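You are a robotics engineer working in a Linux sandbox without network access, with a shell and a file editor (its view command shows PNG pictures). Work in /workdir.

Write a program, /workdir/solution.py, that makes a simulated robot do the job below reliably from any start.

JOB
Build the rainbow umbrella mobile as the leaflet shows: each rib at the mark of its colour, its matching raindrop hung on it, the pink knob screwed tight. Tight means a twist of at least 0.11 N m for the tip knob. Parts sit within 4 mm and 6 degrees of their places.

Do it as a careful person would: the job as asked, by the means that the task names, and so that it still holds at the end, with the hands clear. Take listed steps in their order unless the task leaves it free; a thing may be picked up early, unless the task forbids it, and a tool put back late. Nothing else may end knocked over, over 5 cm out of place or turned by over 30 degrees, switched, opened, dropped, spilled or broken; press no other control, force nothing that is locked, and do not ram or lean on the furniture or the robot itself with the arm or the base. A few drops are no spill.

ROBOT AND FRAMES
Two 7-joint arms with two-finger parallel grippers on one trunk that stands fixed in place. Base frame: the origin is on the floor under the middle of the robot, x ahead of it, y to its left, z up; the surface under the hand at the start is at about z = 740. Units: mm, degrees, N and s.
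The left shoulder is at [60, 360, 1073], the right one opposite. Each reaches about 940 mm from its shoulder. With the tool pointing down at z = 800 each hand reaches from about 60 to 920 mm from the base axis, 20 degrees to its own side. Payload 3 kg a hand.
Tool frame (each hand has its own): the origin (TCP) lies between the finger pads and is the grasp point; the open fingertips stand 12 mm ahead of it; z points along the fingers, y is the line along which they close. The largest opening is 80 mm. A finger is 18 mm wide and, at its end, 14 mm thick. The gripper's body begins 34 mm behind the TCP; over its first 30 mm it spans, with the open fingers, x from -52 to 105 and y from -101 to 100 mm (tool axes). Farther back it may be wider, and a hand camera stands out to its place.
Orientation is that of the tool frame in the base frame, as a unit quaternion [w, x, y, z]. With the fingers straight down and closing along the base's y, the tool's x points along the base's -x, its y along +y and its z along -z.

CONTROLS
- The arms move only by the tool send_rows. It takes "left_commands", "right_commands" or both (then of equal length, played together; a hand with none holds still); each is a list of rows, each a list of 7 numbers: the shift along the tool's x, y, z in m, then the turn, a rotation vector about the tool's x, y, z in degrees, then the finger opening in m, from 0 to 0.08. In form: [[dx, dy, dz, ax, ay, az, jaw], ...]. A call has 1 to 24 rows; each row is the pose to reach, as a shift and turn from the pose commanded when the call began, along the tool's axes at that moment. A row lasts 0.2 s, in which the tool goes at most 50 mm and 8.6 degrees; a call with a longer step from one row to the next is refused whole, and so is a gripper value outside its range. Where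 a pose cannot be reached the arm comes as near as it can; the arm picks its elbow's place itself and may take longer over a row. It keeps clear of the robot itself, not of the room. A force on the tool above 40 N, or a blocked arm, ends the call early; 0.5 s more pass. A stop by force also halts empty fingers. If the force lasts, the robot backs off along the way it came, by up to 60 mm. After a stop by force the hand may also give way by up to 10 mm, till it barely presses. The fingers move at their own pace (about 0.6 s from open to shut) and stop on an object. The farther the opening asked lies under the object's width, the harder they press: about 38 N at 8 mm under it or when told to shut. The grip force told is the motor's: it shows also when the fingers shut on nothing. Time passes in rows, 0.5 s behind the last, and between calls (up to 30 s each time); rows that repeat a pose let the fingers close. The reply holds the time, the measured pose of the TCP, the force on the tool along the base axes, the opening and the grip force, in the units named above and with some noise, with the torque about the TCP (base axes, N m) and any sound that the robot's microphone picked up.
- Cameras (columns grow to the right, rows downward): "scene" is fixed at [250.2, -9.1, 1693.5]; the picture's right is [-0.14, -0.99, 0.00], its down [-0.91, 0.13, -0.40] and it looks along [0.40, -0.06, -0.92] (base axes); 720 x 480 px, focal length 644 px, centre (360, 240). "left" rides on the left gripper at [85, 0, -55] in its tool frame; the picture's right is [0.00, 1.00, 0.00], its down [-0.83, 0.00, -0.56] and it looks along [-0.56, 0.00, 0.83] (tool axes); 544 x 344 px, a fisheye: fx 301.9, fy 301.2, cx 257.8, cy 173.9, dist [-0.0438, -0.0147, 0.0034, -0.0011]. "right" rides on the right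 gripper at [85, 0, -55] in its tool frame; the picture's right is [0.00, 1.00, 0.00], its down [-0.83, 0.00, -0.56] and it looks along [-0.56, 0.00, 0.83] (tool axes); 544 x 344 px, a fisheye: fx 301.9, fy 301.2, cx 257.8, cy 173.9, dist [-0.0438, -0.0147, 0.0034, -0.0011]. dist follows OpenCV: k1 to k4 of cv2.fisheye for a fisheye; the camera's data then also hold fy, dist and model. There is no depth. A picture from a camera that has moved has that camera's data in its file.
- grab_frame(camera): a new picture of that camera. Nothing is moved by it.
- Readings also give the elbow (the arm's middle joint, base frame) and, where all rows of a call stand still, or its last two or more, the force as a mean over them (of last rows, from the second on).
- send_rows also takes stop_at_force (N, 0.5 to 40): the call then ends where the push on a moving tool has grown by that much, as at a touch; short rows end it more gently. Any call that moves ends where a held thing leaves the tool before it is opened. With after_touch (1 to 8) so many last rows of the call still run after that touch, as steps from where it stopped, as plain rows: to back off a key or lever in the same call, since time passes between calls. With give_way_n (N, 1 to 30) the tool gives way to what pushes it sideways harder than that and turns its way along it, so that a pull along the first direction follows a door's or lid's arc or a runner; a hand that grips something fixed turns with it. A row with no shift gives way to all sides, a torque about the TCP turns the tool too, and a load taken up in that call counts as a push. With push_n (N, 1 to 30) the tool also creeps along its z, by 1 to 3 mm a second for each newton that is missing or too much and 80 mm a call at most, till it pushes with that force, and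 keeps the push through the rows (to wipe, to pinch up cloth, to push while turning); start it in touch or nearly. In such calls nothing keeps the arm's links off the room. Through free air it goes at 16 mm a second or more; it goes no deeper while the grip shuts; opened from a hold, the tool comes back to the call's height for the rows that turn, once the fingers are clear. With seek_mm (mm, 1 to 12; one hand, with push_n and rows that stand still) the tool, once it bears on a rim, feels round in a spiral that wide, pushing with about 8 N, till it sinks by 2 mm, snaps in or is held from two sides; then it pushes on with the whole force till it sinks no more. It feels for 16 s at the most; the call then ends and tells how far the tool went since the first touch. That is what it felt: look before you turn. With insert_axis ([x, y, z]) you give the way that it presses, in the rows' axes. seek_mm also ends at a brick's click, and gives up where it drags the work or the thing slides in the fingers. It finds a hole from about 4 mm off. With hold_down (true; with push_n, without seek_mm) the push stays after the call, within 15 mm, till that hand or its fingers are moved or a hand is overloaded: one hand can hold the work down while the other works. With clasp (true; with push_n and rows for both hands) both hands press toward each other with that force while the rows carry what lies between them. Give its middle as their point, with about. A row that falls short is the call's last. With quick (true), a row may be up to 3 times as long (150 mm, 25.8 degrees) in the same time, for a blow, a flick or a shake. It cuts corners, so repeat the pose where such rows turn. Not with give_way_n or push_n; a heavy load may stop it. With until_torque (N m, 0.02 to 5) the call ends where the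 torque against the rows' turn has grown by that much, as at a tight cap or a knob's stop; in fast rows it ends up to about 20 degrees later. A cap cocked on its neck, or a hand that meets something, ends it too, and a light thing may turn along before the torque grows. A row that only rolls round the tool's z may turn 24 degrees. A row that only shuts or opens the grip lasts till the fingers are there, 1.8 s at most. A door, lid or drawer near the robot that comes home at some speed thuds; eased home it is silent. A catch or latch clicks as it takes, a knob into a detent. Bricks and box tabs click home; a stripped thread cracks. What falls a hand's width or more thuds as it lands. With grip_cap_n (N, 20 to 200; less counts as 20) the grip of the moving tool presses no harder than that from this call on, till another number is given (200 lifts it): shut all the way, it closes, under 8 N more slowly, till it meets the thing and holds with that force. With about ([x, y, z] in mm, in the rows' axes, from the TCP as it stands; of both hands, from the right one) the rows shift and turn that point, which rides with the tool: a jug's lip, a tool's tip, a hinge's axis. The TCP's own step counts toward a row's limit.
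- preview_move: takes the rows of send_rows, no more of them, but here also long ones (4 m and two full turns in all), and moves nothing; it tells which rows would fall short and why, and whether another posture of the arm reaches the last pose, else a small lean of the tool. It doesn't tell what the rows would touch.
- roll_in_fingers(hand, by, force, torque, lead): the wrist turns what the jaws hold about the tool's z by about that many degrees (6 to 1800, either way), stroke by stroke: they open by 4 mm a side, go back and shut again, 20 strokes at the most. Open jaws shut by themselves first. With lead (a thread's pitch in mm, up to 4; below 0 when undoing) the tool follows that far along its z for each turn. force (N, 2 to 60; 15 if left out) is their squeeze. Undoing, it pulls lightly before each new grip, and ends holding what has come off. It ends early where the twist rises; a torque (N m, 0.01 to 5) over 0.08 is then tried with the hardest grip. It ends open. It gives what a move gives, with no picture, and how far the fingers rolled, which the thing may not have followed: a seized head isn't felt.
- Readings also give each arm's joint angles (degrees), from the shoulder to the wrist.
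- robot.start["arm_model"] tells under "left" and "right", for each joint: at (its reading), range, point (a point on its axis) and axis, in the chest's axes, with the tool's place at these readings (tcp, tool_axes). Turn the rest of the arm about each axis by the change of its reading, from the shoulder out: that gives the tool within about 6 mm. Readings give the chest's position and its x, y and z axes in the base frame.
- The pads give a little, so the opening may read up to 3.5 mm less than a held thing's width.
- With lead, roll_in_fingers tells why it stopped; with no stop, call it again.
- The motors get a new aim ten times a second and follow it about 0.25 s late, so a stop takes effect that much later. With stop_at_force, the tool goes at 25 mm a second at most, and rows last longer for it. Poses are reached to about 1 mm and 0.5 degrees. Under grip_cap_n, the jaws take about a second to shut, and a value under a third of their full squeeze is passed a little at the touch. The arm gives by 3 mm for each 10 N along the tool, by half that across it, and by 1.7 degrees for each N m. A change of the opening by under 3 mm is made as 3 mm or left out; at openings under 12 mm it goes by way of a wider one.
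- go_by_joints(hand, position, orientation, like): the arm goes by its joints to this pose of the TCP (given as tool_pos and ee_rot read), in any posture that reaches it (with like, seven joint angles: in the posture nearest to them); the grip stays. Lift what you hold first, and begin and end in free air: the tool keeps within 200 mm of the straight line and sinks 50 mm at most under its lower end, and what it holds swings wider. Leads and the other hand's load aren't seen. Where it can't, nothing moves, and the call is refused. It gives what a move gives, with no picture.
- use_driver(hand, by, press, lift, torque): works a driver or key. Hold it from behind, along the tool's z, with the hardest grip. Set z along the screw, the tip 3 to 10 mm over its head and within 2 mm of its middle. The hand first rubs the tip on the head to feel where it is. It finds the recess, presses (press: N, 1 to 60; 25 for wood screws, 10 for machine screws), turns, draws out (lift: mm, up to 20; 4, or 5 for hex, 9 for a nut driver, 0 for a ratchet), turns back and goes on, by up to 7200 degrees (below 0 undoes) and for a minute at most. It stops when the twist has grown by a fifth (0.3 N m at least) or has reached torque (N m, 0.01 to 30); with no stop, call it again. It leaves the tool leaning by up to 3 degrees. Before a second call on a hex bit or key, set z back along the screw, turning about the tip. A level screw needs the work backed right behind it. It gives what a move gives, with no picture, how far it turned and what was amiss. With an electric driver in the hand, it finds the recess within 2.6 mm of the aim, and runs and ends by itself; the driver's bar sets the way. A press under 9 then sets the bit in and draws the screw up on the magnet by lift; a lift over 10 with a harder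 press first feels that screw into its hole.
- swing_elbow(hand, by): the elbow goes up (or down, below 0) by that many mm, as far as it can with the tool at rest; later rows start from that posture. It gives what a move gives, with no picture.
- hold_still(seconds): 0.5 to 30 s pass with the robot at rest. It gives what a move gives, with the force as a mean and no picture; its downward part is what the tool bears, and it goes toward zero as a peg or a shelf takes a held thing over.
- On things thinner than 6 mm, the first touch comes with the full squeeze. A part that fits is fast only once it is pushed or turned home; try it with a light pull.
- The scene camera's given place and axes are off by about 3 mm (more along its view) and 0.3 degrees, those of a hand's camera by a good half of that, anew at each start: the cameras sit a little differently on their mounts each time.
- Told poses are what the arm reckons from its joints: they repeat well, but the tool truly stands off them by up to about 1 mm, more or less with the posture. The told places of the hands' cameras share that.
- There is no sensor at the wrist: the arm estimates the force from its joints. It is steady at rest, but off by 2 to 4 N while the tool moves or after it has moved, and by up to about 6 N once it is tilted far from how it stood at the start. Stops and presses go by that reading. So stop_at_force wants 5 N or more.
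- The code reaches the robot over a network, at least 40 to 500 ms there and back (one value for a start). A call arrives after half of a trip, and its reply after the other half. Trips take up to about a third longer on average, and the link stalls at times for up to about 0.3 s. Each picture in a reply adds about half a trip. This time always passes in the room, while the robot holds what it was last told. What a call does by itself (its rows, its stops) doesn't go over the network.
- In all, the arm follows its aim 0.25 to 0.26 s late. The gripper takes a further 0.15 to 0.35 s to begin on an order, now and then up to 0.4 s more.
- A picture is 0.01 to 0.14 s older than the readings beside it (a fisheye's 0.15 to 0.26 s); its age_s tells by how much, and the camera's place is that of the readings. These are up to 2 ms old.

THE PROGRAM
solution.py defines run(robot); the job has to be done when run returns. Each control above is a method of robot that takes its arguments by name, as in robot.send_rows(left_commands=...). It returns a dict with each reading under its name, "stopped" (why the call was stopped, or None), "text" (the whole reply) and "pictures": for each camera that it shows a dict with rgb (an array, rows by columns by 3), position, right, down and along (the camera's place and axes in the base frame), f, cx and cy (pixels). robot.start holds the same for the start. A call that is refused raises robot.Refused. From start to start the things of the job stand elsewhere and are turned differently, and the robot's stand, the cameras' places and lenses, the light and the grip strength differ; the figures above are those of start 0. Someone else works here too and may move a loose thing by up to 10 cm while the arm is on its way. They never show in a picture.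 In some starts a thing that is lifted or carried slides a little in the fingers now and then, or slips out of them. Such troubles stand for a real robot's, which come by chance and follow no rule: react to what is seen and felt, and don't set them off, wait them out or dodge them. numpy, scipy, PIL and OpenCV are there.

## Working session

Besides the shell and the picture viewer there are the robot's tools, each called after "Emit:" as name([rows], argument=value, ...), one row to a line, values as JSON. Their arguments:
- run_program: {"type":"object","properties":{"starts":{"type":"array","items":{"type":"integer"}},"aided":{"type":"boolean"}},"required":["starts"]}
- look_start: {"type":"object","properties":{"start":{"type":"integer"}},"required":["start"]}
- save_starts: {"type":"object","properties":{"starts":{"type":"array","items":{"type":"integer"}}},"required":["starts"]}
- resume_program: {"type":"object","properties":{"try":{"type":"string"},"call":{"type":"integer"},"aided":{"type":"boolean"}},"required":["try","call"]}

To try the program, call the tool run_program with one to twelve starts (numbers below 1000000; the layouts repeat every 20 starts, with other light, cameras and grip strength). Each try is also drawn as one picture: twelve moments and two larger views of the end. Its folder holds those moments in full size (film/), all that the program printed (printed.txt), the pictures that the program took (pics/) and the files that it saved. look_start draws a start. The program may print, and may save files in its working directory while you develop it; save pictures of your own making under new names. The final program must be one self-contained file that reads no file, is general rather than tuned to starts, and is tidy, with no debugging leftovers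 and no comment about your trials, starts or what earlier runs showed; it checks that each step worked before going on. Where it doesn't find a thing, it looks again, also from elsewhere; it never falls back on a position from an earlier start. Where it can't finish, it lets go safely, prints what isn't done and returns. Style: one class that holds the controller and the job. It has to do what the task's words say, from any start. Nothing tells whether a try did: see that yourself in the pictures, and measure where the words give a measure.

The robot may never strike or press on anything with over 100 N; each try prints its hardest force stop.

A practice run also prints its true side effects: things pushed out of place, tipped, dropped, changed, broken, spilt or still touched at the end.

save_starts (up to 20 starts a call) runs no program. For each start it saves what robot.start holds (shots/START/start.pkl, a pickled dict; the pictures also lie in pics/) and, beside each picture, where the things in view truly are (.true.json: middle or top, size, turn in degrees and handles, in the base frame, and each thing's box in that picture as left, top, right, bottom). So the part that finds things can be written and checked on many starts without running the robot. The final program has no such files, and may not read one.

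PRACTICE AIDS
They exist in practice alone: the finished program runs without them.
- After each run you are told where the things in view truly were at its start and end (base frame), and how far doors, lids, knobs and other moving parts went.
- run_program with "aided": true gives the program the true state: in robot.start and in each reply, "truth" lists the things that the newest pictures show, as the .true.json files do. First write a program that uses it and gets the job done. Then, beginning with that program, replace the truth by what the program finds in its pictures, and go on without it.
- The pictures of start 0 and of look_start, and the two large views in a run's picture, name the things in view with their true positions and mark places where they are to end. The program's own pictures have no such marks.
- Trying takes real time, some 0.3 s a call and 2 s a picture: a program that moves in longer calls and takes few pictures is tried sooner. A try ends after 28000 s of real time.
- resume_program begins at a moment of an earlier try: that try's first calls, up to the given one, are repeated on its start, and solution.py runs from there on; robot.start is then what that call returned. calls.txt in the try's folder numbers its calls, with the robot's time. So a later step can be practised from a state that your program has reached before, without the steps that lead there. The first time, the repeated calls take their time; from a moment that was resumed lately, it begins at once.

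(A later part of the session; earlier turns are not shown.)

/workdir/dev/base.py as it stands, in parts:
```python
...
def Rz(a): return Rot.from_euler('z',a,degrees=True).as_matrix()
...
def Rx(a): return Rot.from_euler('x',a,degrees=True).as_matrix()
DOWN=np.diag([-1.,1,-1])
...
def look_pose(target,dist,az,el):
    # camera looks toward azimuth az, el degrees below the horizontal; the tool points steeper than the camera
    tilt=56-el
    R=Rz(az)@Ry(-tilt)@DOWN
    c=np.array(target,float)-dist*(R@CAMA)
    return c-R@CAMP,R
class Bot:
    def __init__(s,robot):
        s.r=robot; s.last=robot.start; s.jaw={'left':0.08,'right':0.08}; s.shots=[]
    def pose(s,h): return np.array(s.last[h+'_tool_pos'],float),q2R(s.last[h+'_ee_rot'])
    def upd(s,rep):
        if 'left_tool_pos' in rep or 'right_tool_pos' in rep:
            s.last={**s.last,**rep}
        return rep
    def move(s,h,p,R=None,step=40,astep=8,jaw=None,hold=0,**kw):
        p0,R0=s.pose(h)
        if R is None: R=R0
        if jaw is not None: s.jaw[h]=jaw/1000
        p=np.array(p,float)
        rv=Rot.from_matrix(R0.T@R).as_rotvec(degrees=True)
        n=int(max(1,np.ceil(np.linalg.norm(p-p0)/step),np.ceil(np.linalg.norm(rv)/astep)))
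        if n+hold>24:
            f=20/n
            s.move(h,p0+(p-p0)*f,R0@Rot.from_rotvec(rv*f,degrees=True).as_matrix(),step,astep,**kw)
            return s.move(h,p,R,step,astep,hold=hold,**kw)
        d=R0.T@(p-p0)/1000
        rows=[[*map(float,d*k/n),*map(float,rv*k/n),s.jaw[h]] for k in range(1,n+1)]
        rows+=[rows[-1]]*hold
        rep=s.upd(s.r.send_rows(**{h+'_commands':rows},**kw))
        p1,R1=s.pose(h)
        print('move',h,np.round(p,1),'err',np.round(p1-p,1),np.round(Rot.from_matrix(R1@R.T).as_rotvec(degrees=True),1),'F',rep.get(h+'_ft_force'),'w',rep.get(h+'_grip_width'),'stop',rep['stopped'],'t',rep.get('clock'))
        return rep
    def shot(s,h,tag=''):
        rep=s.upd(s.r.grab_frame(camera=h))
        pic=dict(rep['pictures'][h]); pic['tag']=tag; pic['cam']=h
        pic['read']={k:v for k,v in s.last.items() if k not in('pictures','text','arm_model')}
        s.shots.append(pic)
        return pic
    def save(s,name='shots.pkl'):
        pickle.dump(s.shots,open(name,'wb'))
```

Emit:
run_program(starts=[0], aided=true)

```text
start 0: the program ran to its end; ended at 106 s after 74 calls; force stops 0; side effects: none; picture: runs/002_start0/film.png
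truly, at the start (base frame, mm): mobile stand middle [576.0, -27.0, 824.0], turned 145.0 degrees; umbrella rib middle [495.0, 183.0, 779.0], turned 90.0 degrees; raindrop pendant middle [600.0, -287.0, 784.0], turned -90.0 degrees; umbrella rib middle [600.0, 183.0, 779.0], turned 90.0 degrees; raindrop pendant middle [664.0, -287.0, 784.0], turned -90.0 degrees; umbrella rib middle [705.0, 183.0, 779.0], turned 90.0 degrees; raindrop pendant middle [504.0, -223.0, 784.0], turned -90.0 degrees; umbrella rib middle [565.0, 183.0, 779.0], turned 90.0 degrees; raindrop pendant middle [568.0, -223.0, 784.0], turned -90.0 degrees; umbrella rib middle [670.0, 183.0, 779.0], turned 90.0 degrees; raindrop pendant middle [632.0, -223.0, 784.0], turned -90.0 degrees; umbrella rib middle [530.0, 183.0, 779.0], turned 90.0 degrees; raindrop pendant middle [696.0, -223.0, 784.0], turned -90.0 degrees; umbrella rib middle [635.0, 183.0, 779.0], turned 90.0 degrees; raindrop pendant middle [536.0, -287.0, 784.0], turned -90.0 degrees; crown ring middle [430.0, -223.0, 746.0], turned -35.0 degrees
truly, at the end (base frame, mm): mobile stand middle [576.0, -27.0, 824.0], turned 145.0 degrees; umbrella rib middle [495.0, 183.0, 779.0], turned 90.0 degrees; raindrop pendant middle [600.0, -287.0, 784.0], turned -90.0 degrees; umbrella rib middle [600.0, 183.0, 779.0], turned 90.0 degrees; raindrop pendant middle [664.0, -287.0, 784.0], turned -90.0 degrees; umbrella rib middle [705.0, 183.0, 779.0], turned 90.0 degrees; raindrop pendant middle [504.0, -223.0, 784.0], turned -90.0 degrees; umbrella rib middle [565.0, 183.0, 779.0], turned 90.0 degrees; raindrop pendant middle [568.0, -223.0, 784.0], turned -90.0 degrees; umbrella rib middle [670.0, 183.0, 779.0], turned 90.0 degrees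; raindrop pendant middle [632.0, -223.0, 784.0], turned -90.0 degrees; umbrella rib middle [530.0, 183.0, 779.0], turned 90.0 degrees; raindrop pendant middle [696.0, -223.0, 784.0], turned -90.0 degrees; umbrella rib middle [635.0, 183.0, 779.0], turned 90.0 degrees; raindrop pendant middle [536.0, -287.0, 784.0], turned -90.0 degrees; crown ring middle [430.0, -223.0, 746.0], turned -35.0 degrees
 62.8
move left [ 513.  250. 1060.] err [-0.9  0.4  1. ] [ 0.2 -0.2  0.2] F [0.0, 0.8, -2.0] w 79.9 stop None t 64.8
move right [ 457.2 -240.   950. ] err [-0.4  0.3  0.1] [-0.   0.1 -0.4] F [-0.8, -1.5, -1.6] w 79.9 stop None t 66.5
move right [ 457.2 -240.   867.7] err [0.7 0.4 0.1] [0.2 0.1 0.3] F [-0.6, -0.7, -0.4] w 79.9 stop None t 68.5
move right [ 457.2 -240.   950. ] err [-0.  -0.5  0. ] [ 0.  -0.2  0.4] F [-0.2, -0.1, -0.7] w 79.9 stop None t 70.8
move right [ 493.8 -240.   950. ] err [-0.5  0.2 -0.1] [ 0.1  0.3 -0.2] F [-1.7, 0.2, -1.4] w 79.9 stop None t 72.5
move right [ 493.8 -240.   880.8] err [-0.2 -0.2  0.4] [ 0.  -0.3 -0.2] F [-0.4, -1.6, 0.0] w 79.9 stop None t 73.7
move right [ 493.8 -240.   950. ] err [ 0.1  0.  -1.1] [-0.1  0.2  0.2] F [0.4, 0.8, -1.8] w 79.9 stop None t 75.5
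move right [ 590.9 -255.   950. ] err [ 0.5 -0.4  2. ] [ 0.1 -0.4 -0.3] F [0.2, 0.1, -2.3] w 79.9 stop None t 77.9
move right [ 590.9 -255.   884.9] err [-0.8 -0.2 -1.4] [0.1 0.3 0.2] F [-0.4, 0.1, 0.3] w 79.9 stop None t 79.9
move right [ 590.9 -255.   950. ] err [0.4 0.4 0.2] [ 0.  -0.2 -0.4] F [-0.5, -1.6, -0.7] w 79.9 stop None t 81.7
move right [ 489.4 -276.5  950. ] err [ 0.2 -0.4  0.4] [-0.3  0.1  0.3] F [-0.6, 0.2, -1.4] w 79.9 stop None t 84.1
move right [ 489.4 -276.5  898.5] err [-0.6  0.4 -0.1] [ 0.1 -0.1 -0.2] F [0.1, -0.1, -0.9] w 79.9 stop None t 85.6
move right [ 489.4 -276.5  950. ] err [ 0.5 -1.   0.2] [-0.  -0.2  0.3] F [-0.3, -2.1, -0.5] w 79.9 stop None t 87.5
move right [ 431. -223.  950.] err [0.4 0.8 0.2] [ 0.   0.3 -0.2] F [0.0, -0.2, 0.7] w 79.9 stop None t 89.8
move right [ 431.  -223.   819.3] err [-0.2  0.6  1.1] [-0.1  0.   0.1] F [-0.5, 0.6, 0.5] w 79.9 stop None t 91.5
move right [ 431. -223.  950.] err [-0.3 -0.5 -0.9] [-0.1  0.   0. ] F [-1.2, 1.0, -1.5] w 79.9 stop None t 93.7
move right [441. -90. 950.] err [ 0.6 -0.3  0.3] [0. 0. 0.] F [-1.1, -1.2, 0.7] w 79.9 stop None t 95.3
move right [441.  -90.  819.3] err [-0.2  0.3  0. ] [0.2 0.  0. ] F [-0.6, -0.1, -0.8] w 79.9 stop None t 97.1
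move right [441. -90. 950.] err [ 0.8 -0.1 -1.1] [0.1 0.  0. ] F [-0.5, -0.8, -0.6] w 79.9 stop None t 100.0
move right [406.5 -90.  950. ] err [-0.8 -0.1  0.5] [-0.1 -0.3  0.2] F [0.0, 0.8, -0.4] w 79.9 stop None t 101.6
move right [406.5 -90.  829.7] err [-1.2  0.4  0.7] [-0.1  0.3 -0.1] F [0.0, -0.9, -0.2] w 79.9 stop None t 104.1
move right [406.5 -90.  950. ] err [-0.  -0.4  0.3] [ 0.2  0.  -0.1] F [0.4, -1.6, 0.4] w 79.9 stop None t 106.3
```

```bash
cd /workdir; ls runs/002_start0 runs/002_start0/pics | head -60; sed -n 2,75p runs/002_start0/printed.txt | cut -c1-400; head -20 runs/002_start0/calls.txt
```

```text
runs/002_start0:
calls.txt
film
film.png
pics
printed.txt
shots.pkl
solution.py

runs/002_start0/pics:
000_left.json
000_left.png
000_right.json
000_right.png
000_scene.json
000_scene.png
002_left.json
002_left.png
006_left.json
006_left.png
009_left.json
009_left.png
014_left.json
014_left.png
019_left.json
019_left.png
025_left.json
025_left.png
029_left.json
029_left.png
035_left.json
035_left.png
039_left.json
039_left.png
044_left.json
044_left.png
049_left.json
049_left.png
054_left.json
054_left.png
061_right.json
061_right.png
066_right.json
066_right.png
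071_right.json
071_right.png
076_right.json
076_right.png
081_right.json
081_right.png
086_right.json
086_right.png
091_right.json
091_right.png
move left [ 513.  210. 1060.] err [-0.3 -0.1 -0.1] [ 0.   0.1 -0.1] F [-0.3, -0.2, 0.1] w 79.9 stop None t 0.9
dict_keys(['stopped', 'text', 'clock', 'left_tool_pos', 'left_ee_rot', 'left_ft_force', 'left_moment', 'left_grip_width', 'left_grip_force', 'left_joint angles', 'left_elbow', 'right_tool_pos', 'right_ee_rot', 'right_ft_force', 'right_moment', 'right_grip_width', 'right_grip_force', 'right_joint angles', 'right_elbow', "left joints allow a turn about the tool's z of", 'chest position', 'chest axes
clock: 0.9
left_tool_pos: [512.7, 209.9, 1059.9]
left_ee_rot: [-0.001, 0.001, 1.0, 0.0]
left_ft_force: [-0.3, -0.2, 0.1]
left_moment: [-0.12, 0.0, -0.11]
left_grip_width: 79.9
left_grip_force: 0.0
left_joint angles: [12.8, -11.3, 5.4, 133.0, 1.2, 58.4, 17.3]
left_elbow: [77.2, 348.1, 1399.2]
right_tool_pos: [440.5, -273.7, 1085.2]
right_ee_rot: [-0.001, -0.001, 1.0, -0.002]
right_ft_force: [-0.3, 0.6, -0.2]
right_moment: [-0.08, 0.0, 0.0]
right_grip_width: 79.9
right_grip_force: 0.0
right_joint angles: [5.6, -28.6, 6.7, 144.9, 3.3, 63.7, 9.8]
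right_elbow: [-20.1, -358.1, 1389.8]
left joints allow a turn about the tool's z of: [230.0, -100.0]
chest position: [0.4, 0.0, 1073.0]
chest axes: [[1.0, 0.0, -0.0002], [0.0, 1.0, 0.0], [0.0002, 0.0, 1.0]]
dict_keys(['stopped', 'text', 'taken', 'truth', 'pictures'])
taken
move left [ 781.7   53.8 1048.2] err [0.5 0.5 0.9] [0.  0.3 0.3] F [-0.4, 0.7, -0.3] w 79.9 stop None t 4.0
move left [781.7  53.8 988.2] err [0.5 0.7 0.1] [-0.2 -0.6 -0.3] F [0.1, 1.2, 0.6] w 79.9 stop None t 5.3
move left [ 801.7  -76.2 1048.2] err [ -3.8  26.9 -12.7] [0.2 0.1 0.3] F [-0.4, 2.0, -0.7] w 79.9 stop None t 7.7
move left [801.7 -76.2 988.2] err [-4.7 18.7 29.6] [ 0.  -0.2 -0.2] F [0.0, 1.7, -0.1] w 79.9 stop None t 8.9
move left [ 560.   50. 1060.] err [-0.2 -0.6  0.7] [-0.2 -0.3 -0.1] F [1.7, -0.1, -0.8] w 79.9 stop None t 12.4
move left [ 615.5  -27.  1000. ] err [0.7 0.9 0.9] [0.1 0.4 0.4] F [0.5, -0.2, 1.0] w 79.9 stop None t 15.1
move left [615.5 -27.  956.9] err [-0.3  0.  -1.4] [-0.  -0.2 -0.1] F [1.2, -0.5, 1.2] w 79.9 stop None t 17.1
move left [ 615.5  -27.  1000. ] err [-0.1 -0.7  0.1] [ 0.1 -0.2 -0.1] F [1.9, 0.1, -0.9] w 79.9 stop None t 18.9
move left [ 554.6  -27.  1000. ] err [0.2 0.1 0.2] [0.  0.3 0.1] F [1.7, -0.9, -0.2] w 79.9 stop None t 20.8
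move left [554.6 -27.  952.4] err [ 0.5 -0.1  0.5] [ 0.  -0.1  0.1] F [1.0, -0.1, 1.0] w 79.9 stop None t 22.1
move left [ 554.6  -27.  1000. ] err [-0.2  0.1 -0.8] [ 0.1 -0.1  0.1] F [1.4, 0.2, -0.6] w 79.9 stop None t 23.8
move left [ 555.7    8.1 1000. ] err [-0.3 -0.6  1. ] [ 0.  -0.  -0.4] F [-1.2, -1.4, 0.6] w 79.9 stop None t 26.4
move left [555.7   8.1 946.5] err [-0.6  0.5 -0.3] [-0.   0.   0.2] F [0.5, 0.0, 0.9] w 79.9 stop None t 27.6
move left [ 555.7    8.1 1000. ] err [ 1.  -0.  -0.2] [-0.1  0.1  0.2] F [0.2, 0.5, -0.2] w 79.9 stop None t 29.4
move left [ 576.    45.8 1000. ] err [ 0.6 -0.3 -0.2] [-0.2  0.1 -0.4] F [-0.7, -0.3, 1.3] w 79.9 stop None t 31.2
move left [576.   45.8 937.7] err [-0.4  0.4  0.7] [0.  0.  0.2] F [-0.2, 0.1, 1.8] w 79.9 stop None t 32.4
move left [ 576.    45.8 1000. ] err [ 0.1  0.2 -0.1] [0.1 0.1 0.2] F [-0.9, 0.1, -1.1] w 79.9 stop None t 34.2
move left [448.2 183.  950. ] err [ 0.4  0.1 -0.3] [-0.1  0.1  0.1] F [1.3, -0.9, -0.7] w 79.9 stop None t 37.4
move left [448.2 183.  857.7] err [ 0.3  0.3 -0.5] [ 0.4 -0.3 -0.3] F [-0.5, 1.1, 0.5] w 79.9 stop None t 39.1
move left [448.2 183.  950. ] err [0.5 0.9 0.2] [-0.1 -0.  -0.1] F [-0.4, 0.1, -2.1] w 79.9 stop None t 41.3
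move left [484.8 183.  950. ] err [-0.8 -0.4  0.1] [-0.1  0.1  0.1] F [-0.1, 0.2, -0.4] w 79.9 stop None t 42.9
move left [484.8 183.  870.8] err [ 0.7 -0.5  0.3] [-0.1  0.   0. ] F [-0.6, -0.2, 0.1] w 79.9 stop None t 44.1
move left [484.8 183.  950. ] err [-0.4  0.8 -0.5] [-0.2 -0.1  0.1] F [0.5, 0.9, -0.7] w 79.9 stop None t 46.0
move left [590.9 183.  950. ] err [ 0.4 -1.   0.6] [ 0.3  0.2 -0.2] F [0.6, -0.7, 0.3] w 79.9 stop None t 47.6
move left [590.9 183.  884.9] err [ 0.5  0.2 -0.5] [-0.2  0.1  0.3] F [1.5, -0.1, 0.1] w 79.9 stop None t 48.9
move left [590.9 183.  950. ] err [-1.   0.3  0.2] [ 0.4 -0.4 -0.3] F [1.4, -0.6, -0.1] w 79.9 stop None t 50.6
move left [496.2 224.2 950. ] err [ 0.6 -0.3  0.6] [-0.3  0.3  0. ] F [1.6, 1.2, -0.3] w 79.9 stop None t 53.3
move left [496.2 224.2 888.5] err [-0.2 -0.3  0.2] [ 0.2 -0.  -0. ] F [0.3, 0.4, 0.4] w 79.9 stop None t 54.6
move left [496.2 224.2 950. ] err [ 0.1  0.8 -0.7] [-0.2 -0.   0.2] F [0.9, 2.2, -0.9] w 79.9 stop None t 56.4
move left [443.6 183.  950. ] err [-0.3  0.8  0. ] [-0.1 -0.   0.1] F [-2.0, 1.3, 0.0] w 79.9 stop None t 59.0
move left [443.6 183.  843.3] err [-0.2 -1.1 -0.2] [ 0.1 -0.3  0. ] F [-0.4, 1.1, 0.3] w 79.9 stop None t 60.6
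move left [443.6 183.  950. ] err [ 0.2 -0.2  0.1] [ 0.   0.6 -0.4] F [-0.4, 1.3, -0.2] w 79.9 stop None t 62.8
move left [ 513.  250. 1060.] err [-0.9  0.4  1. ] [ 0.2 -0.2  0.2] F [0.0, 0.8, -2.0] w 79.9 stop None t 64.8
move right [ 457.2 -240.   950. ] err [-0.4  0.3  0.1] [-0.   0.1 -0.4] F [-0.8, -1.5, -1.6] w 79.9 stop None t 66.5
move right [ 457.2 -240.   867.7] err [0.7 0.4 0.1] [0.2 0.1 0.3] F [-0.6, -0.7, -0.4] w 79.9 stop None t 68.5
move right [ 457.2 -240.   950. ] err [-0.  -0.5  0. ] [ 0.  -0.2  0.4] F [-0.2, -0.1, -0.7] w 79.9 stop None t 70.8
move right [ 493.8 -240.   950. ] err [-0.5  0.2 -0.1] [ 0.1  0.3 -0.2] F [-1.7, 0.2, -1.4] w 79.9 stop None t 72.5
move right [ 493.8 -240.   880.8] err [-0.2 -0.2  0.4] [ 0.  -0.3 -0.2] F [-0.4, -1.6, 0.0] w 79.9 stop None t 73.7
move right [ 493.8 -240.   950. ] err [ 0.1  0.  -1.1] [-0.1  0.2  0.2] F [0.4, 0.8, -1.8] w 79.9 stop None t 75.5
move right [ 590.9 -255.   950. ] err [ 0.5 -0.4  2. ] [ 0.1 -0.4 -0.3] F [0.2, 0.1, -2.3] w 79.9 stop None t 77.9
move right [ 590.9 -255.   884.9] err [-0.8 -0.2 -1.4] [0.1 0.3 0.2] F [-0.4, 0.1, 0.3] w 79.9 stop None t 79.9
move right [ 590.9 -255.   950. ] err [0.4 0.4 0.2] [ 0.  -0.2 -0.4] F [-0.5, -1.6, -0.7] w 79.9 stop None t 81.7
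move right [ 489.4 -276.5  950. ] err [ 0.2 -0.4  0.4] [-0.3  0.1  0.3] F [-0.6, 0.2, -1.4] w 79.9 stop None t 84.1
move right [ 489.4 -276.5  898.5] err [-0.6  0.4 -0.1] [ 0.1 -0.1 -0.2] F [0.1, -0.1, -0.9] w 79.9 stop None t 85.6
move right [ 489.4 -276.5  950. ] err [ 0.5 -1.   0.2] [-0.  -0.2  0.3] F [-0.3, -2.1, -0.5] w 79.9 stop None t 87.5
move right [ 431. -223.  950.] err [0.4 0.8 0.2] [ 0.   0.3 -0.2] F [0.0, -0.2, 0.7] w 79.9 stop None t 89.8
move right [ 431.  -223.   819.3] err [-0.2  0.6  1.1] [-0.1  0.   0.1] F [-0.5, 0.6, 0.5] w 79.9 stop None t 91.5
move right [ 431. -223.  950.] err [-0.3 -0.5 -0.9] [-0.1  0.   0. ] F [-1.2, 1.0, -1.5] w 79.9 stop None t 93.7
move right [441. -90. 950.] err [ 0.6 -0.3  0.3] [0. 0. 0.] F [-1.1, -1.2, 0.7] w 79.9 stop None t 95.3
move right [441.  -90.  819.3] err [-0.2  0.3  0. ] [0.2 0.  0. ] F [-0.6, -0.1, -0.8] w 79.9 stop None t 97.1
1 0.9 s send_rows
2 1.4 s grab_frame
3 4.0 s send_rows
4 5.3 s send_rows
5 5.6 s grab_frame
6 7.7 s send_rows
7 8.9 s send_rows
8 9.2 s grab_frame
9 12.4 s send_rows
10 15.1 s send_rows
11 17.1 s send_rows
12 17.4 s grab_frame
13 18.9 s send_rows
14 20.8 s send_rows
15 22.1 s send_rows
16 22.4 s grab_frame
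17 23.8 s send_rows
18 26.4 s send_rows
19 27.6 s send_rows
20 28.0 s grab_frame
```

```bash
cd /workdir; cat > dev/mont.py <<'EOF'
import sys,pickle,cv2,numpy as np
def mont(ims,cols,out='v/a.png',labels=None):
    h=max(i.shape[0] for i in ims); w=max(i.shape[1] for i in ims)
    rows=(len(ims)+cols-1)//cols
    M=np.zeros((rows*h,cols*w,3),np.uint8)
    for k,i in enumerate(ims):
        i=np.ascontiguousarray(i)
        if labels: cv2.putText(i,str(labels[k]),(4,16),0,0.55,(255,0,255),2)
        M[k//cols*h:k//cols*h+i.shape[0],k%cols*w:k%cols*w+i.shape[1]]=i
    cv2.imwrite(out,M[:,:,::-1])
def up(im,s): return cv2.resize(im,None,fx=s,fy=s,interpolation=cv2.INTER_CUBIC if s>=1 else cv2.INTER_AREA)
if __name__=='__main__':
    S=pickle.load(open(sys.argv[1],'rb'))
    idx=[int(x) for x in sys.argv[2].split(',')]
    s=float(sys.argv[3]); cols=int(sys.argv[4])
    mont([up(S[i]['rgb'][::-1,::-1].copy(),s) for i in idx],cols,labels=[f"{i} {S[i].get('tag','')}" for i in idx])
EOF
head -1 runs/002_start0/printed.txt | cut -c1-600; python3 dev/mont.py runs/002_start0/shots.pkl 0,1,2,3,4,5 1.6 2
```

```text
[{'name': 'mobile stand', 'centre': [576.0, -27.0, 824.0], 'size': [130.0, 130.0, 167.0], 'yaw': 145.0, 'tilt': 0, 'foot_top_z': [740.0, 907.0]}, {'name': 'umbrella rib', 'centre': [495.0, 183.0, 779.0], 'size': [105.0, 4.0, 72.0], 'yaw': 90.0, 'tilt': 0, 'foot_top_z': [743.0, 816.0]}, {'name': 'raindrop pendant', 'centre': [600.0, -287.0, 784.0], 'size': [36.0, 4.0, 83.0], 'yaw': -90.0, 'tilt': 0, 'foot_top_z': [743.0, 826.0]}, {'name': 'umbrella rib', 'centre': [600.0, 183.0, 779.0], 'size': [105.0, 4.0, 72.0], 'yaw': 90.0, 'tilt': 0, 'foot_top_z': [743.0, 816.0]}, {'name': 'raindrop pendant
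```

View /workdir/v/a.png

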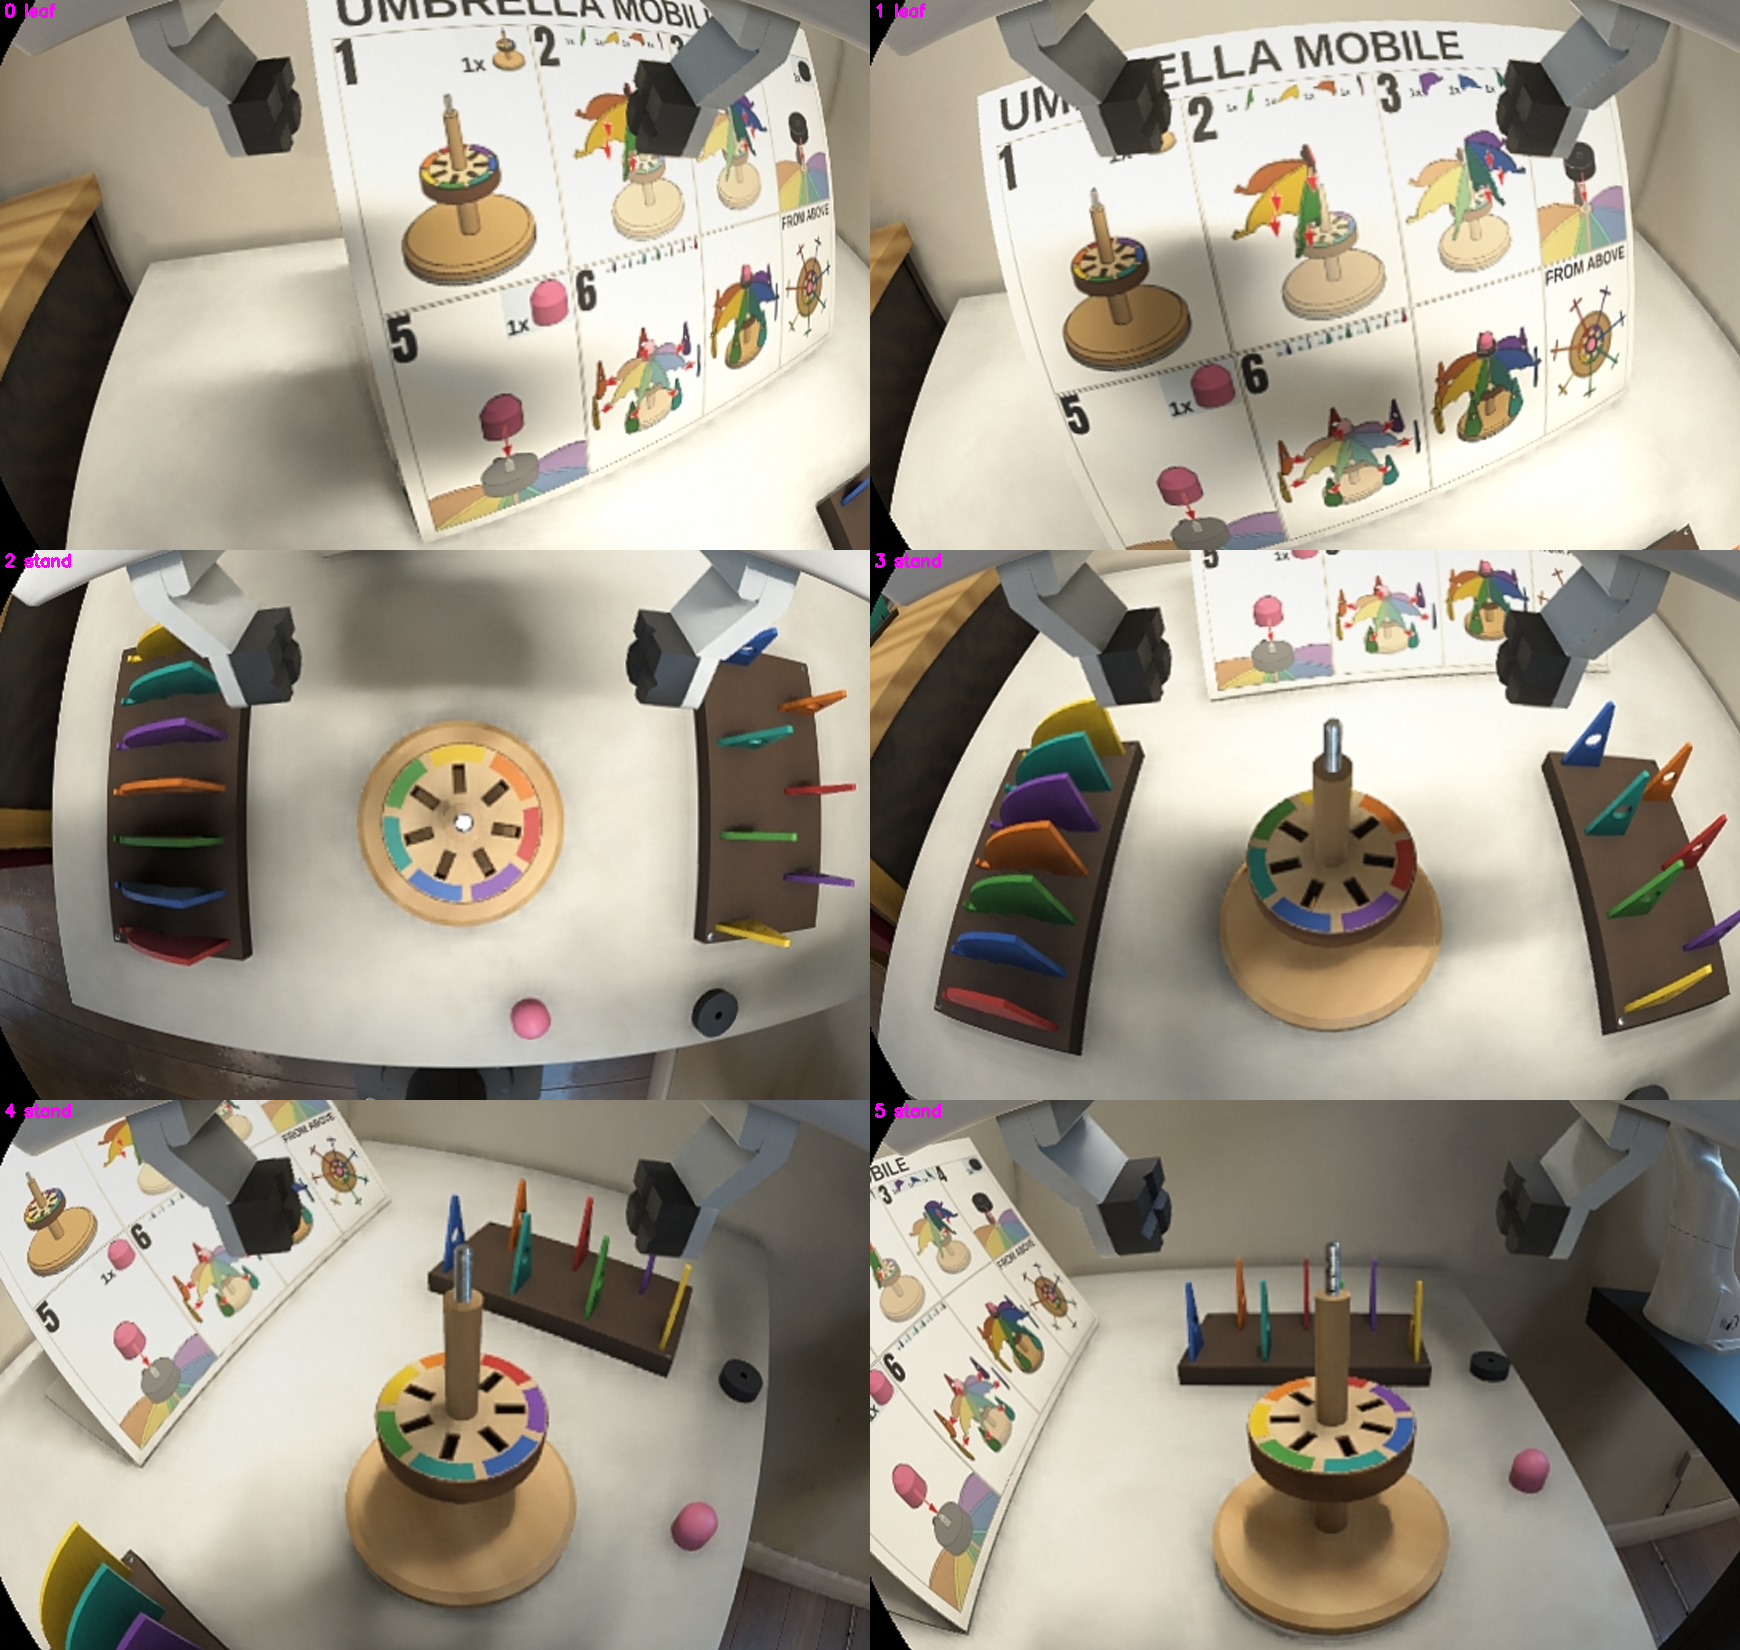

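```bash
cd /workdir; python3 dev/mont.py runs/002_start0/shots.pkl 6,7,9,10,11,12,14,15 1.4 2
```

```text
(no output)
```

View /workdir/v/a.png

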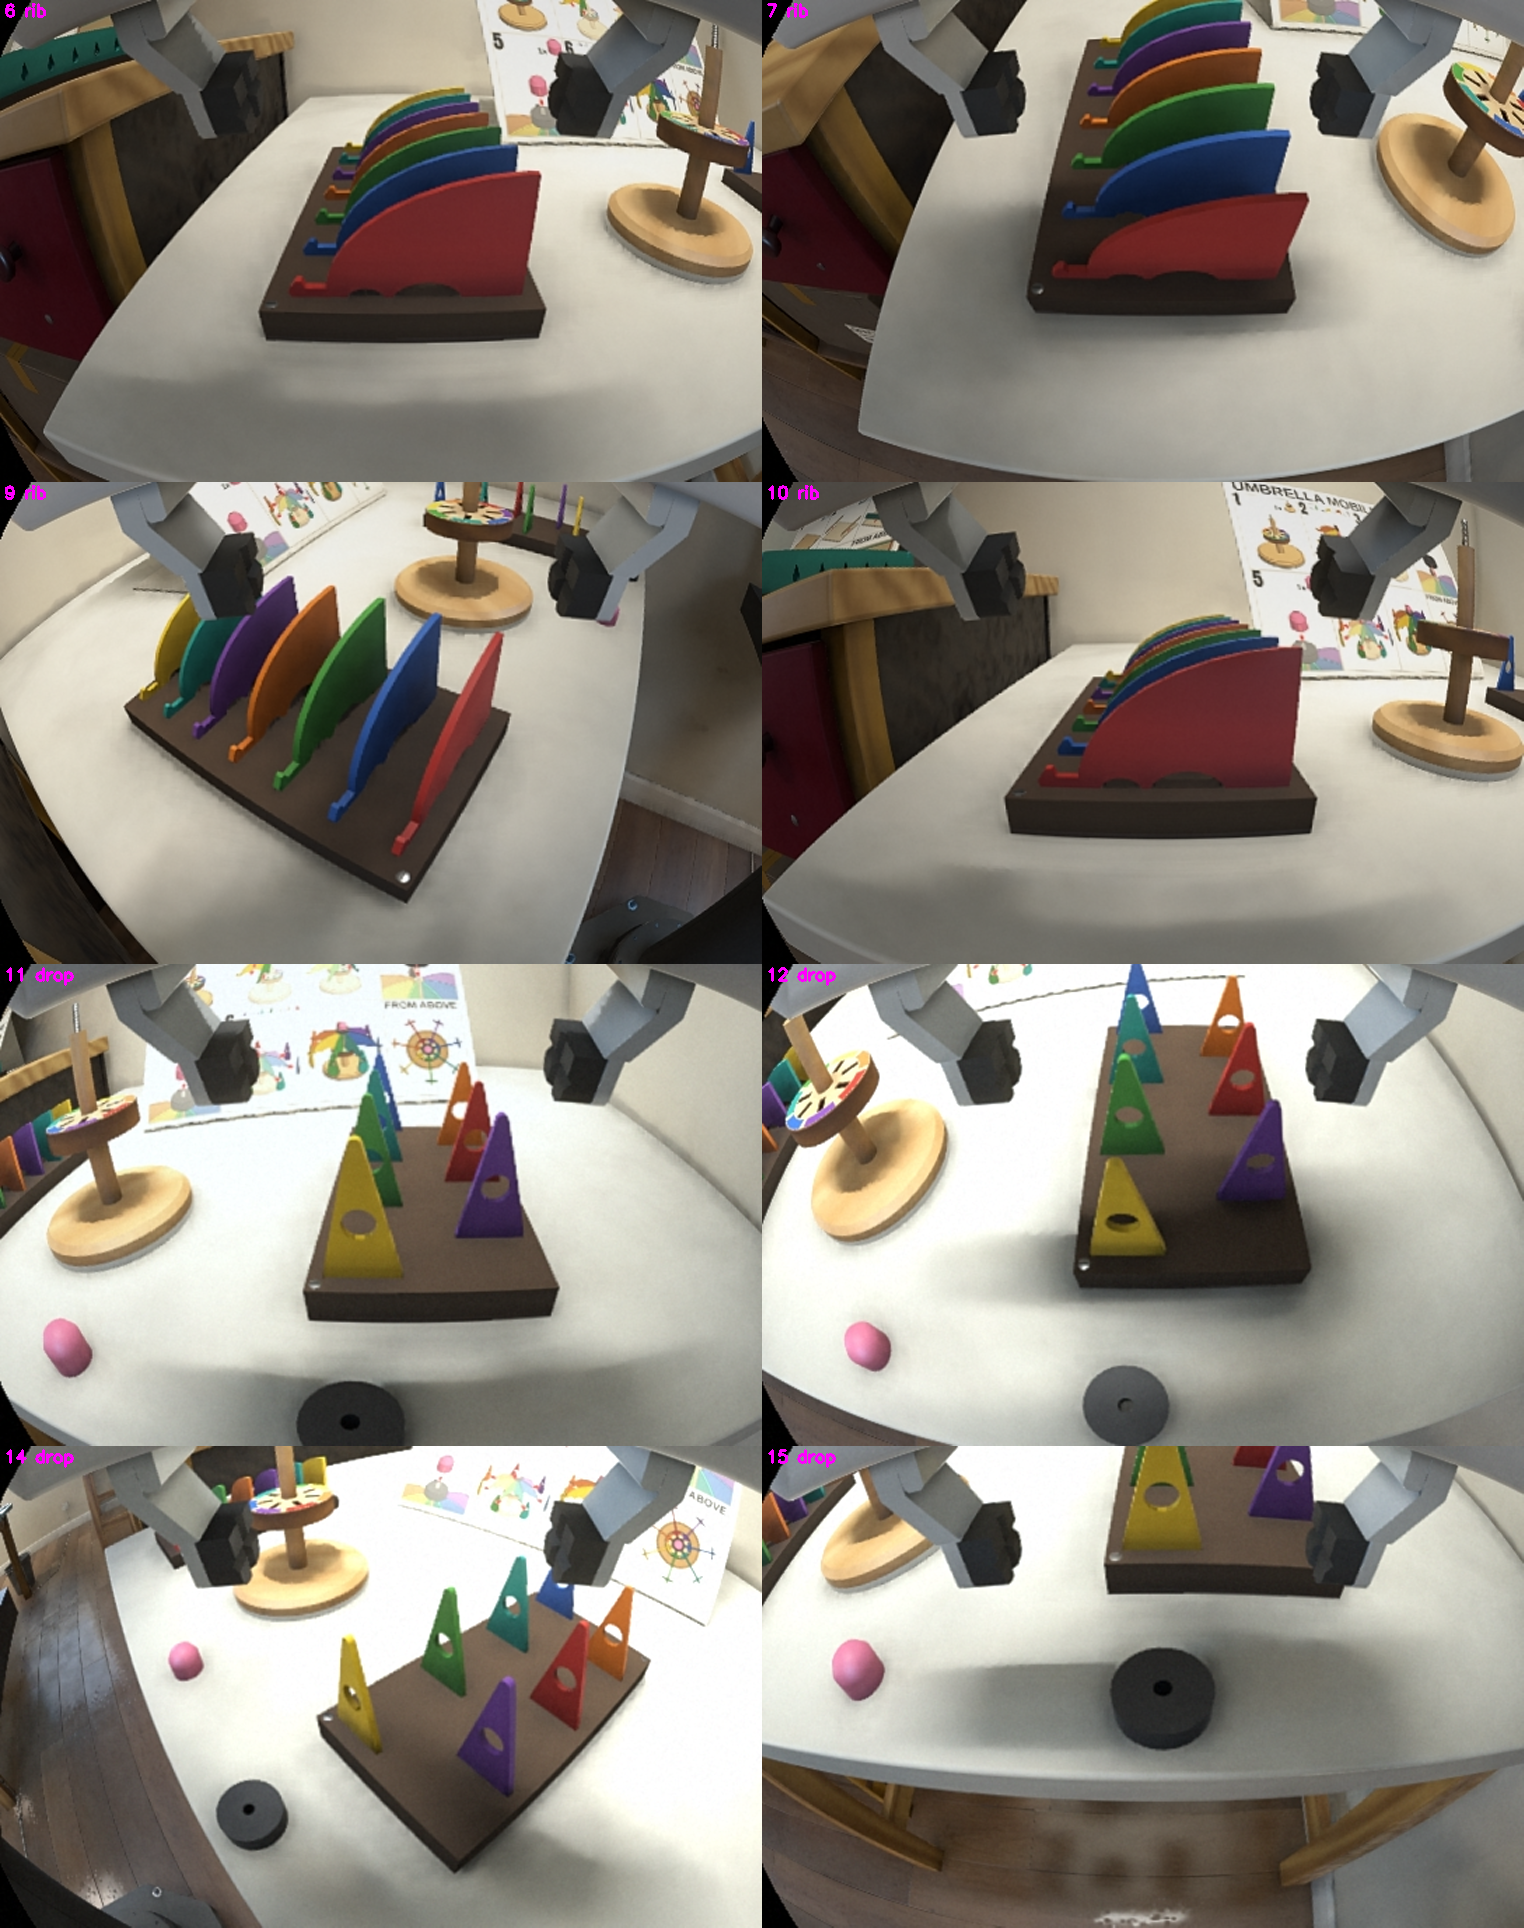

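```bash
cd /workdir; cat > dev/geo.py <<'EOF'
import numpy as np, cv2, pickle
def proj(pic,P):
    P=np.asarray(P,float); d=P-np.array(pic['position'])
    x=d@np.array(pic['right']); y=d@np.array(pic['down']); z=d@np.array(pic['along'])
    if pic.get('model')=='fisheye':
        r=np.hypot(x,y); t=np.arctan2(r,z); k=pic['dist']
        td=t*(1+k[0]*t**2+k[1]*t**4+k[2]*t**6+k[3]*t**8); s=td/np.maximum(r,1e-9)
        return np.stack([pic['cx']+pic['f']*x*s,pic['cy']+pic['fy']*y*s],-1)
    return np.stack([pic['cx']+pic['f']*x/z,pic['cy']+pic['f']*y/z],-1)
def rect(pic,o,u,v,ur,vr,s,grid=10):
    us=np.arange(ur[0],ur[1],1/s); vs=np.arange(vr[1],vr[0],-1/s)
    U,V=np.meshgrid(us,vs)
    P=np.array(o,float)+U[...,None]*np.array(u,float)+V[...,None]*np.array(v,float)
    uv=(proj(pic,P)-0.5).astype(np.float32)
    im=cv2.remap(pic['rgb'],uv[...,0],uv[...,1],cv2.INTER_CUBIC)
    if grid:
        ov=im.copy()
        for a in range(int(np.ceil(ur[0]/grid))*grid,int(ur[1]),grid):
            x=int(round((a-ur[0])*s)); cv2.line(ov,(x,0),(x,im.shape[0]),(0,255,255),1)
        for a in range(int(np.ceil(vr[0]/grid))*grid,int(vr[1]),grid):
            y=int(round((vr[1]-a)*s)); cv2.line(ov,(0,y),(im.shape[1],y),(0,255,255),1)
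        im=cv2.addWeighted(im,0.7,ov,0.3,0)
        for a in range(int(np.ceil(ur[0]/grid))*grid,int(ur[1]),grid):
            cv2.putText(im,str(a),(int(round((a-ur[0])*s))+2,im.shape[0]-4),0,0.4,(0,200,255),1)
        for a in range(int(np.ceil(vr[0]/grid))*grid,int(vr[1]),grid):
            cv2.putText(im,str(a),(2,int(round((vr[1]-a)*s))-2),0,0.4,(0,200,255),1)
    return im
EOF
python3 - <<'EOF'
import sys; sys.path.insert(0,'dev')
from geo import *; from mont import *
S=pickle.load(open('runs/002_start0/shots.pkl','rb'))
a=rect(S[10],[493,0,0],[0,1,0],[0,0,1],(120,245),(740,830),7)
b=rect(S[11],[502,0,0],[0,1,0],[0,0,1],(-255,-195),(740,830),7)
c=rect(S[2],[576,-27,832],[0,-1,0],[1,0,0],(-45,45),(-45,45),7)
d=rect(S[5],[576,-27,0],[-1,0,0],[0,0,1],(-70,70),(735,915),3.5)
mont([np.hstack([a,b]),np.hstack([c,d])],1)
EOF
```

```text
(no output)
```

View /workdir/v/a.png

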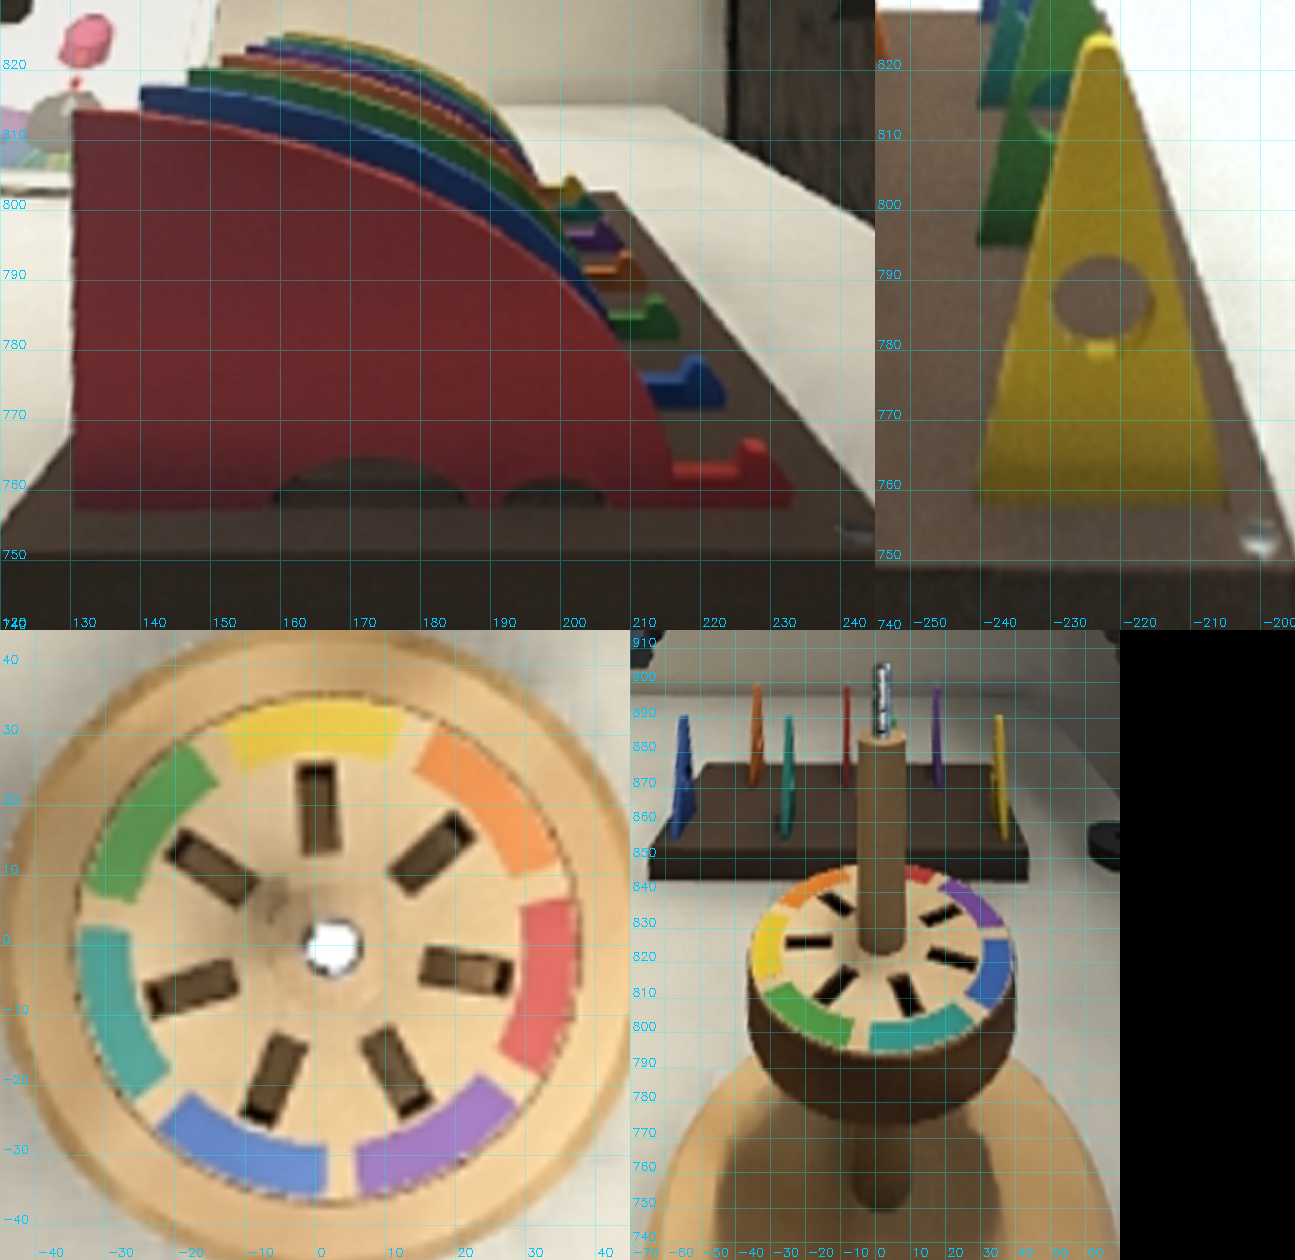

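```bash
cd /workdir; sed -i "s/        print('move',h,np.round(p,1)/        if s.verbose: print('move',h,np.round(p,1)/; s/s.shots=\[\]/s.shots=[]; s.verbose=True/" dev/base.py; cat > dev/e2.py <<'EOF'
def run(robot):
    b=Bot(robot)
    def still(h,t=1.0):
        r=b.upd(robot.hold_still(seconds=t)); print('still',r[h+'_ft_force'],r[h+'_moment'],r[h+'_grip_width'],r[h+'_grip_force'])
    def exact(h,p,R,n=3):
        for i in range(n): b.move(h,p,R)
    try:
        R=Rz(-90)@DOWN
        b.move('left',[495,168,880],R,jaw=20,hold=2); b.shot('left','above rib')
        exact('left',[495,168,830],R)
        b.move('left',[495,168,798],R,step=15); b.shot('left','at rib'); still('left')
        b.move('left',[495,168,798],R,jaw=0,hold=5); still('left'); b.shot('left','held rib')
        for z in (802,808,816,830): b.move('left',[495,168,z],R,step=5)
        b.move('left',[495,168,1000],R); b.shot('left','lifted rib'); still('left')
        b.move('left',[480,90,1020],DOWN)
        for el,d,tz in ((0,220,1000),(-15,170,985)):
            p,Q=look_pose([490,90,tz],d,90,el)
            b.move('right',p+[0,-60,0],Q); b.move('right',p,Q); b.shot('right','rib side')
        b.move('right',p+[0,-60,0],Q)
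        b.move('left',[480,90,1020],Rz(-90)@DOWN)
        p,Q=look_pose([480,90,1020],230,90,0); b.move('right',p,Q); b.shot('right','rib edge')
        b.move('right',[480,-223,1000],DOWN)
        b.move('left',[495,168,880],R); exact('left',[495,168,818],R,2)
        b.move('left',[495,168,798.5],R,step=3,stop_at_force=8); b.move('left',b.pose('left')[0],R,jaw=20,hold=4); b.move('left',[495,168,1000],R)
        # pendant by its edges
        b.move('right',[504,-223,880],DOWN,jaw=36,hold=2); exact('right',[504,-223,850],DOWN,2); b.move('right',[504,-223,808],DOWN,step=15); b.shot('right','at drop')
        b.move('right',[504,-223,808],DOWN,jaw=0,hold=7,grip_cap_n=20); still('right'); b.shot('right','held drop')
        for z in (812,820,830): b.move('right',[504,-223,z],DOWN,step=5)
        b.move('right',[504,-223,1000],DOWN); b.shot('right','lifted drop'); still('right',10); b.shot('right','lifted drop later')
        b.move('right',[480,-90,1020],Rz(90)@DOWN)
        p,Q=look_pose([480,-90,990],170,-90,-10)
        b.move('left',p+[0,60,0],Q,jaw=80); b.move('left',p,Q); b.shot('left','drop face'); b.shot('right','drop own')
        b.move('left',p+[0,80,0],Q)
        b.move('right',[504,-223,900],DOWN); exact('right',[504,-223,830],DOWN,2)
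        b.move('right',[504,-223,809],DOWN,step=3,stop_at_force=8); b.move('right',b.pose('right')[0],DOWN,jaw=36,hold=4); b.move('right',[504,-223,900],DOWN,jaw=60)
        for name,xy,z in (('ring',[430,-223],755),('knob',[441,-68],757)):
            b.move('right',[*xy,900],DOWN,jaw=60); b.move('right',[*xy,800],DOWN); b.shot('right','above '+name); b.move('right',[*xy,z],DOWN,step=15)
            b.move('right',[*xy,z],DOWN,jaw=0,hold=7); still('right'); b.shot('right','held '+name)
            b.move('right',[*xy,1000],DOWN); b.move('right',[480,-90,1020],Rz(90)@DOWN)
            b.move('left',p,Q); b.shot('left',name+' side')
            b.move('left',p+[0,40,0],Q)
            b.move('right',[480,-70,1000],Rx(50)@Rz(90)@DOWN); b.shot('left',name+' under')
            b.move('left',p+[0,80,0],Q)
            b.move('right',[*xy,1000],DOWN); b.move('right',[*xy,z+10],DOWN); b.move('right',[*xy,z+0.5],DOWN,step=3,stop_at_force=8); b.move('right',b.pose('right')[0],DOWN,jaw=60,hold=4); b.move('right',[*xy,900],DOWN)
        b.move('left',[500,250,1050],DOWN)
        b.move('right',[441,-68,1000],DOWN); b.move('right',[576,-27,1000],DOWN,jaw=40); exact('right',[576,-27,930],DOWN,2); b.move('right',[576,-27,878],DOWN,step=15); still('right')
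        b.move('right',[576,-27,878],DOWN,jaw=0,hold=7,grip_cap_n=200); still('right')
        b.move('right',[576,-27,893],DOWN,step=5); still('right'); b.shot('right','stand held')
        b.move('right',[660,-20,893],Rz(70)@DOWN,step=15,astep=5); still('right')
        b.move('right',[660,-20,876],Rz(70)@DOWN,step=3,stop_at_force=8); b.move('right',b.pose('right')[0],None,jaw=40,hold=4); b.move('right',[660,-20,1000],None)
    finally:
        b.save()
EOF
cat dev/base.py dev/e2.py > solution.py
python3 - <<'EOF'
import sys; sys.path.insert(0,'dev')
from geo import *; from mont import *
S=pickle.load(open('runs/002_start0/shots.pkl','rb'))
mont([rect(S[i],[0,0,z],[0,-1,0],[1,0,0],(40,100),(410,480),5) for i,z in ((16,740),(17,740),(2,752))],3)
EOF
```

```text
(no output)
```

View /workdir/v/a.png

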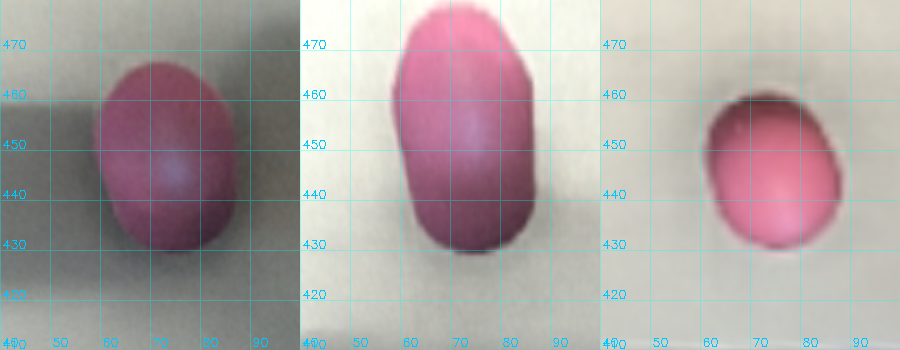

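```bash
cd /workdir; sed -i 's/\[441,-68/[442,-74/g' dev/e2.py; cat dev/base.py dev/e2.py > solution.py
```

```text
(no output)
```

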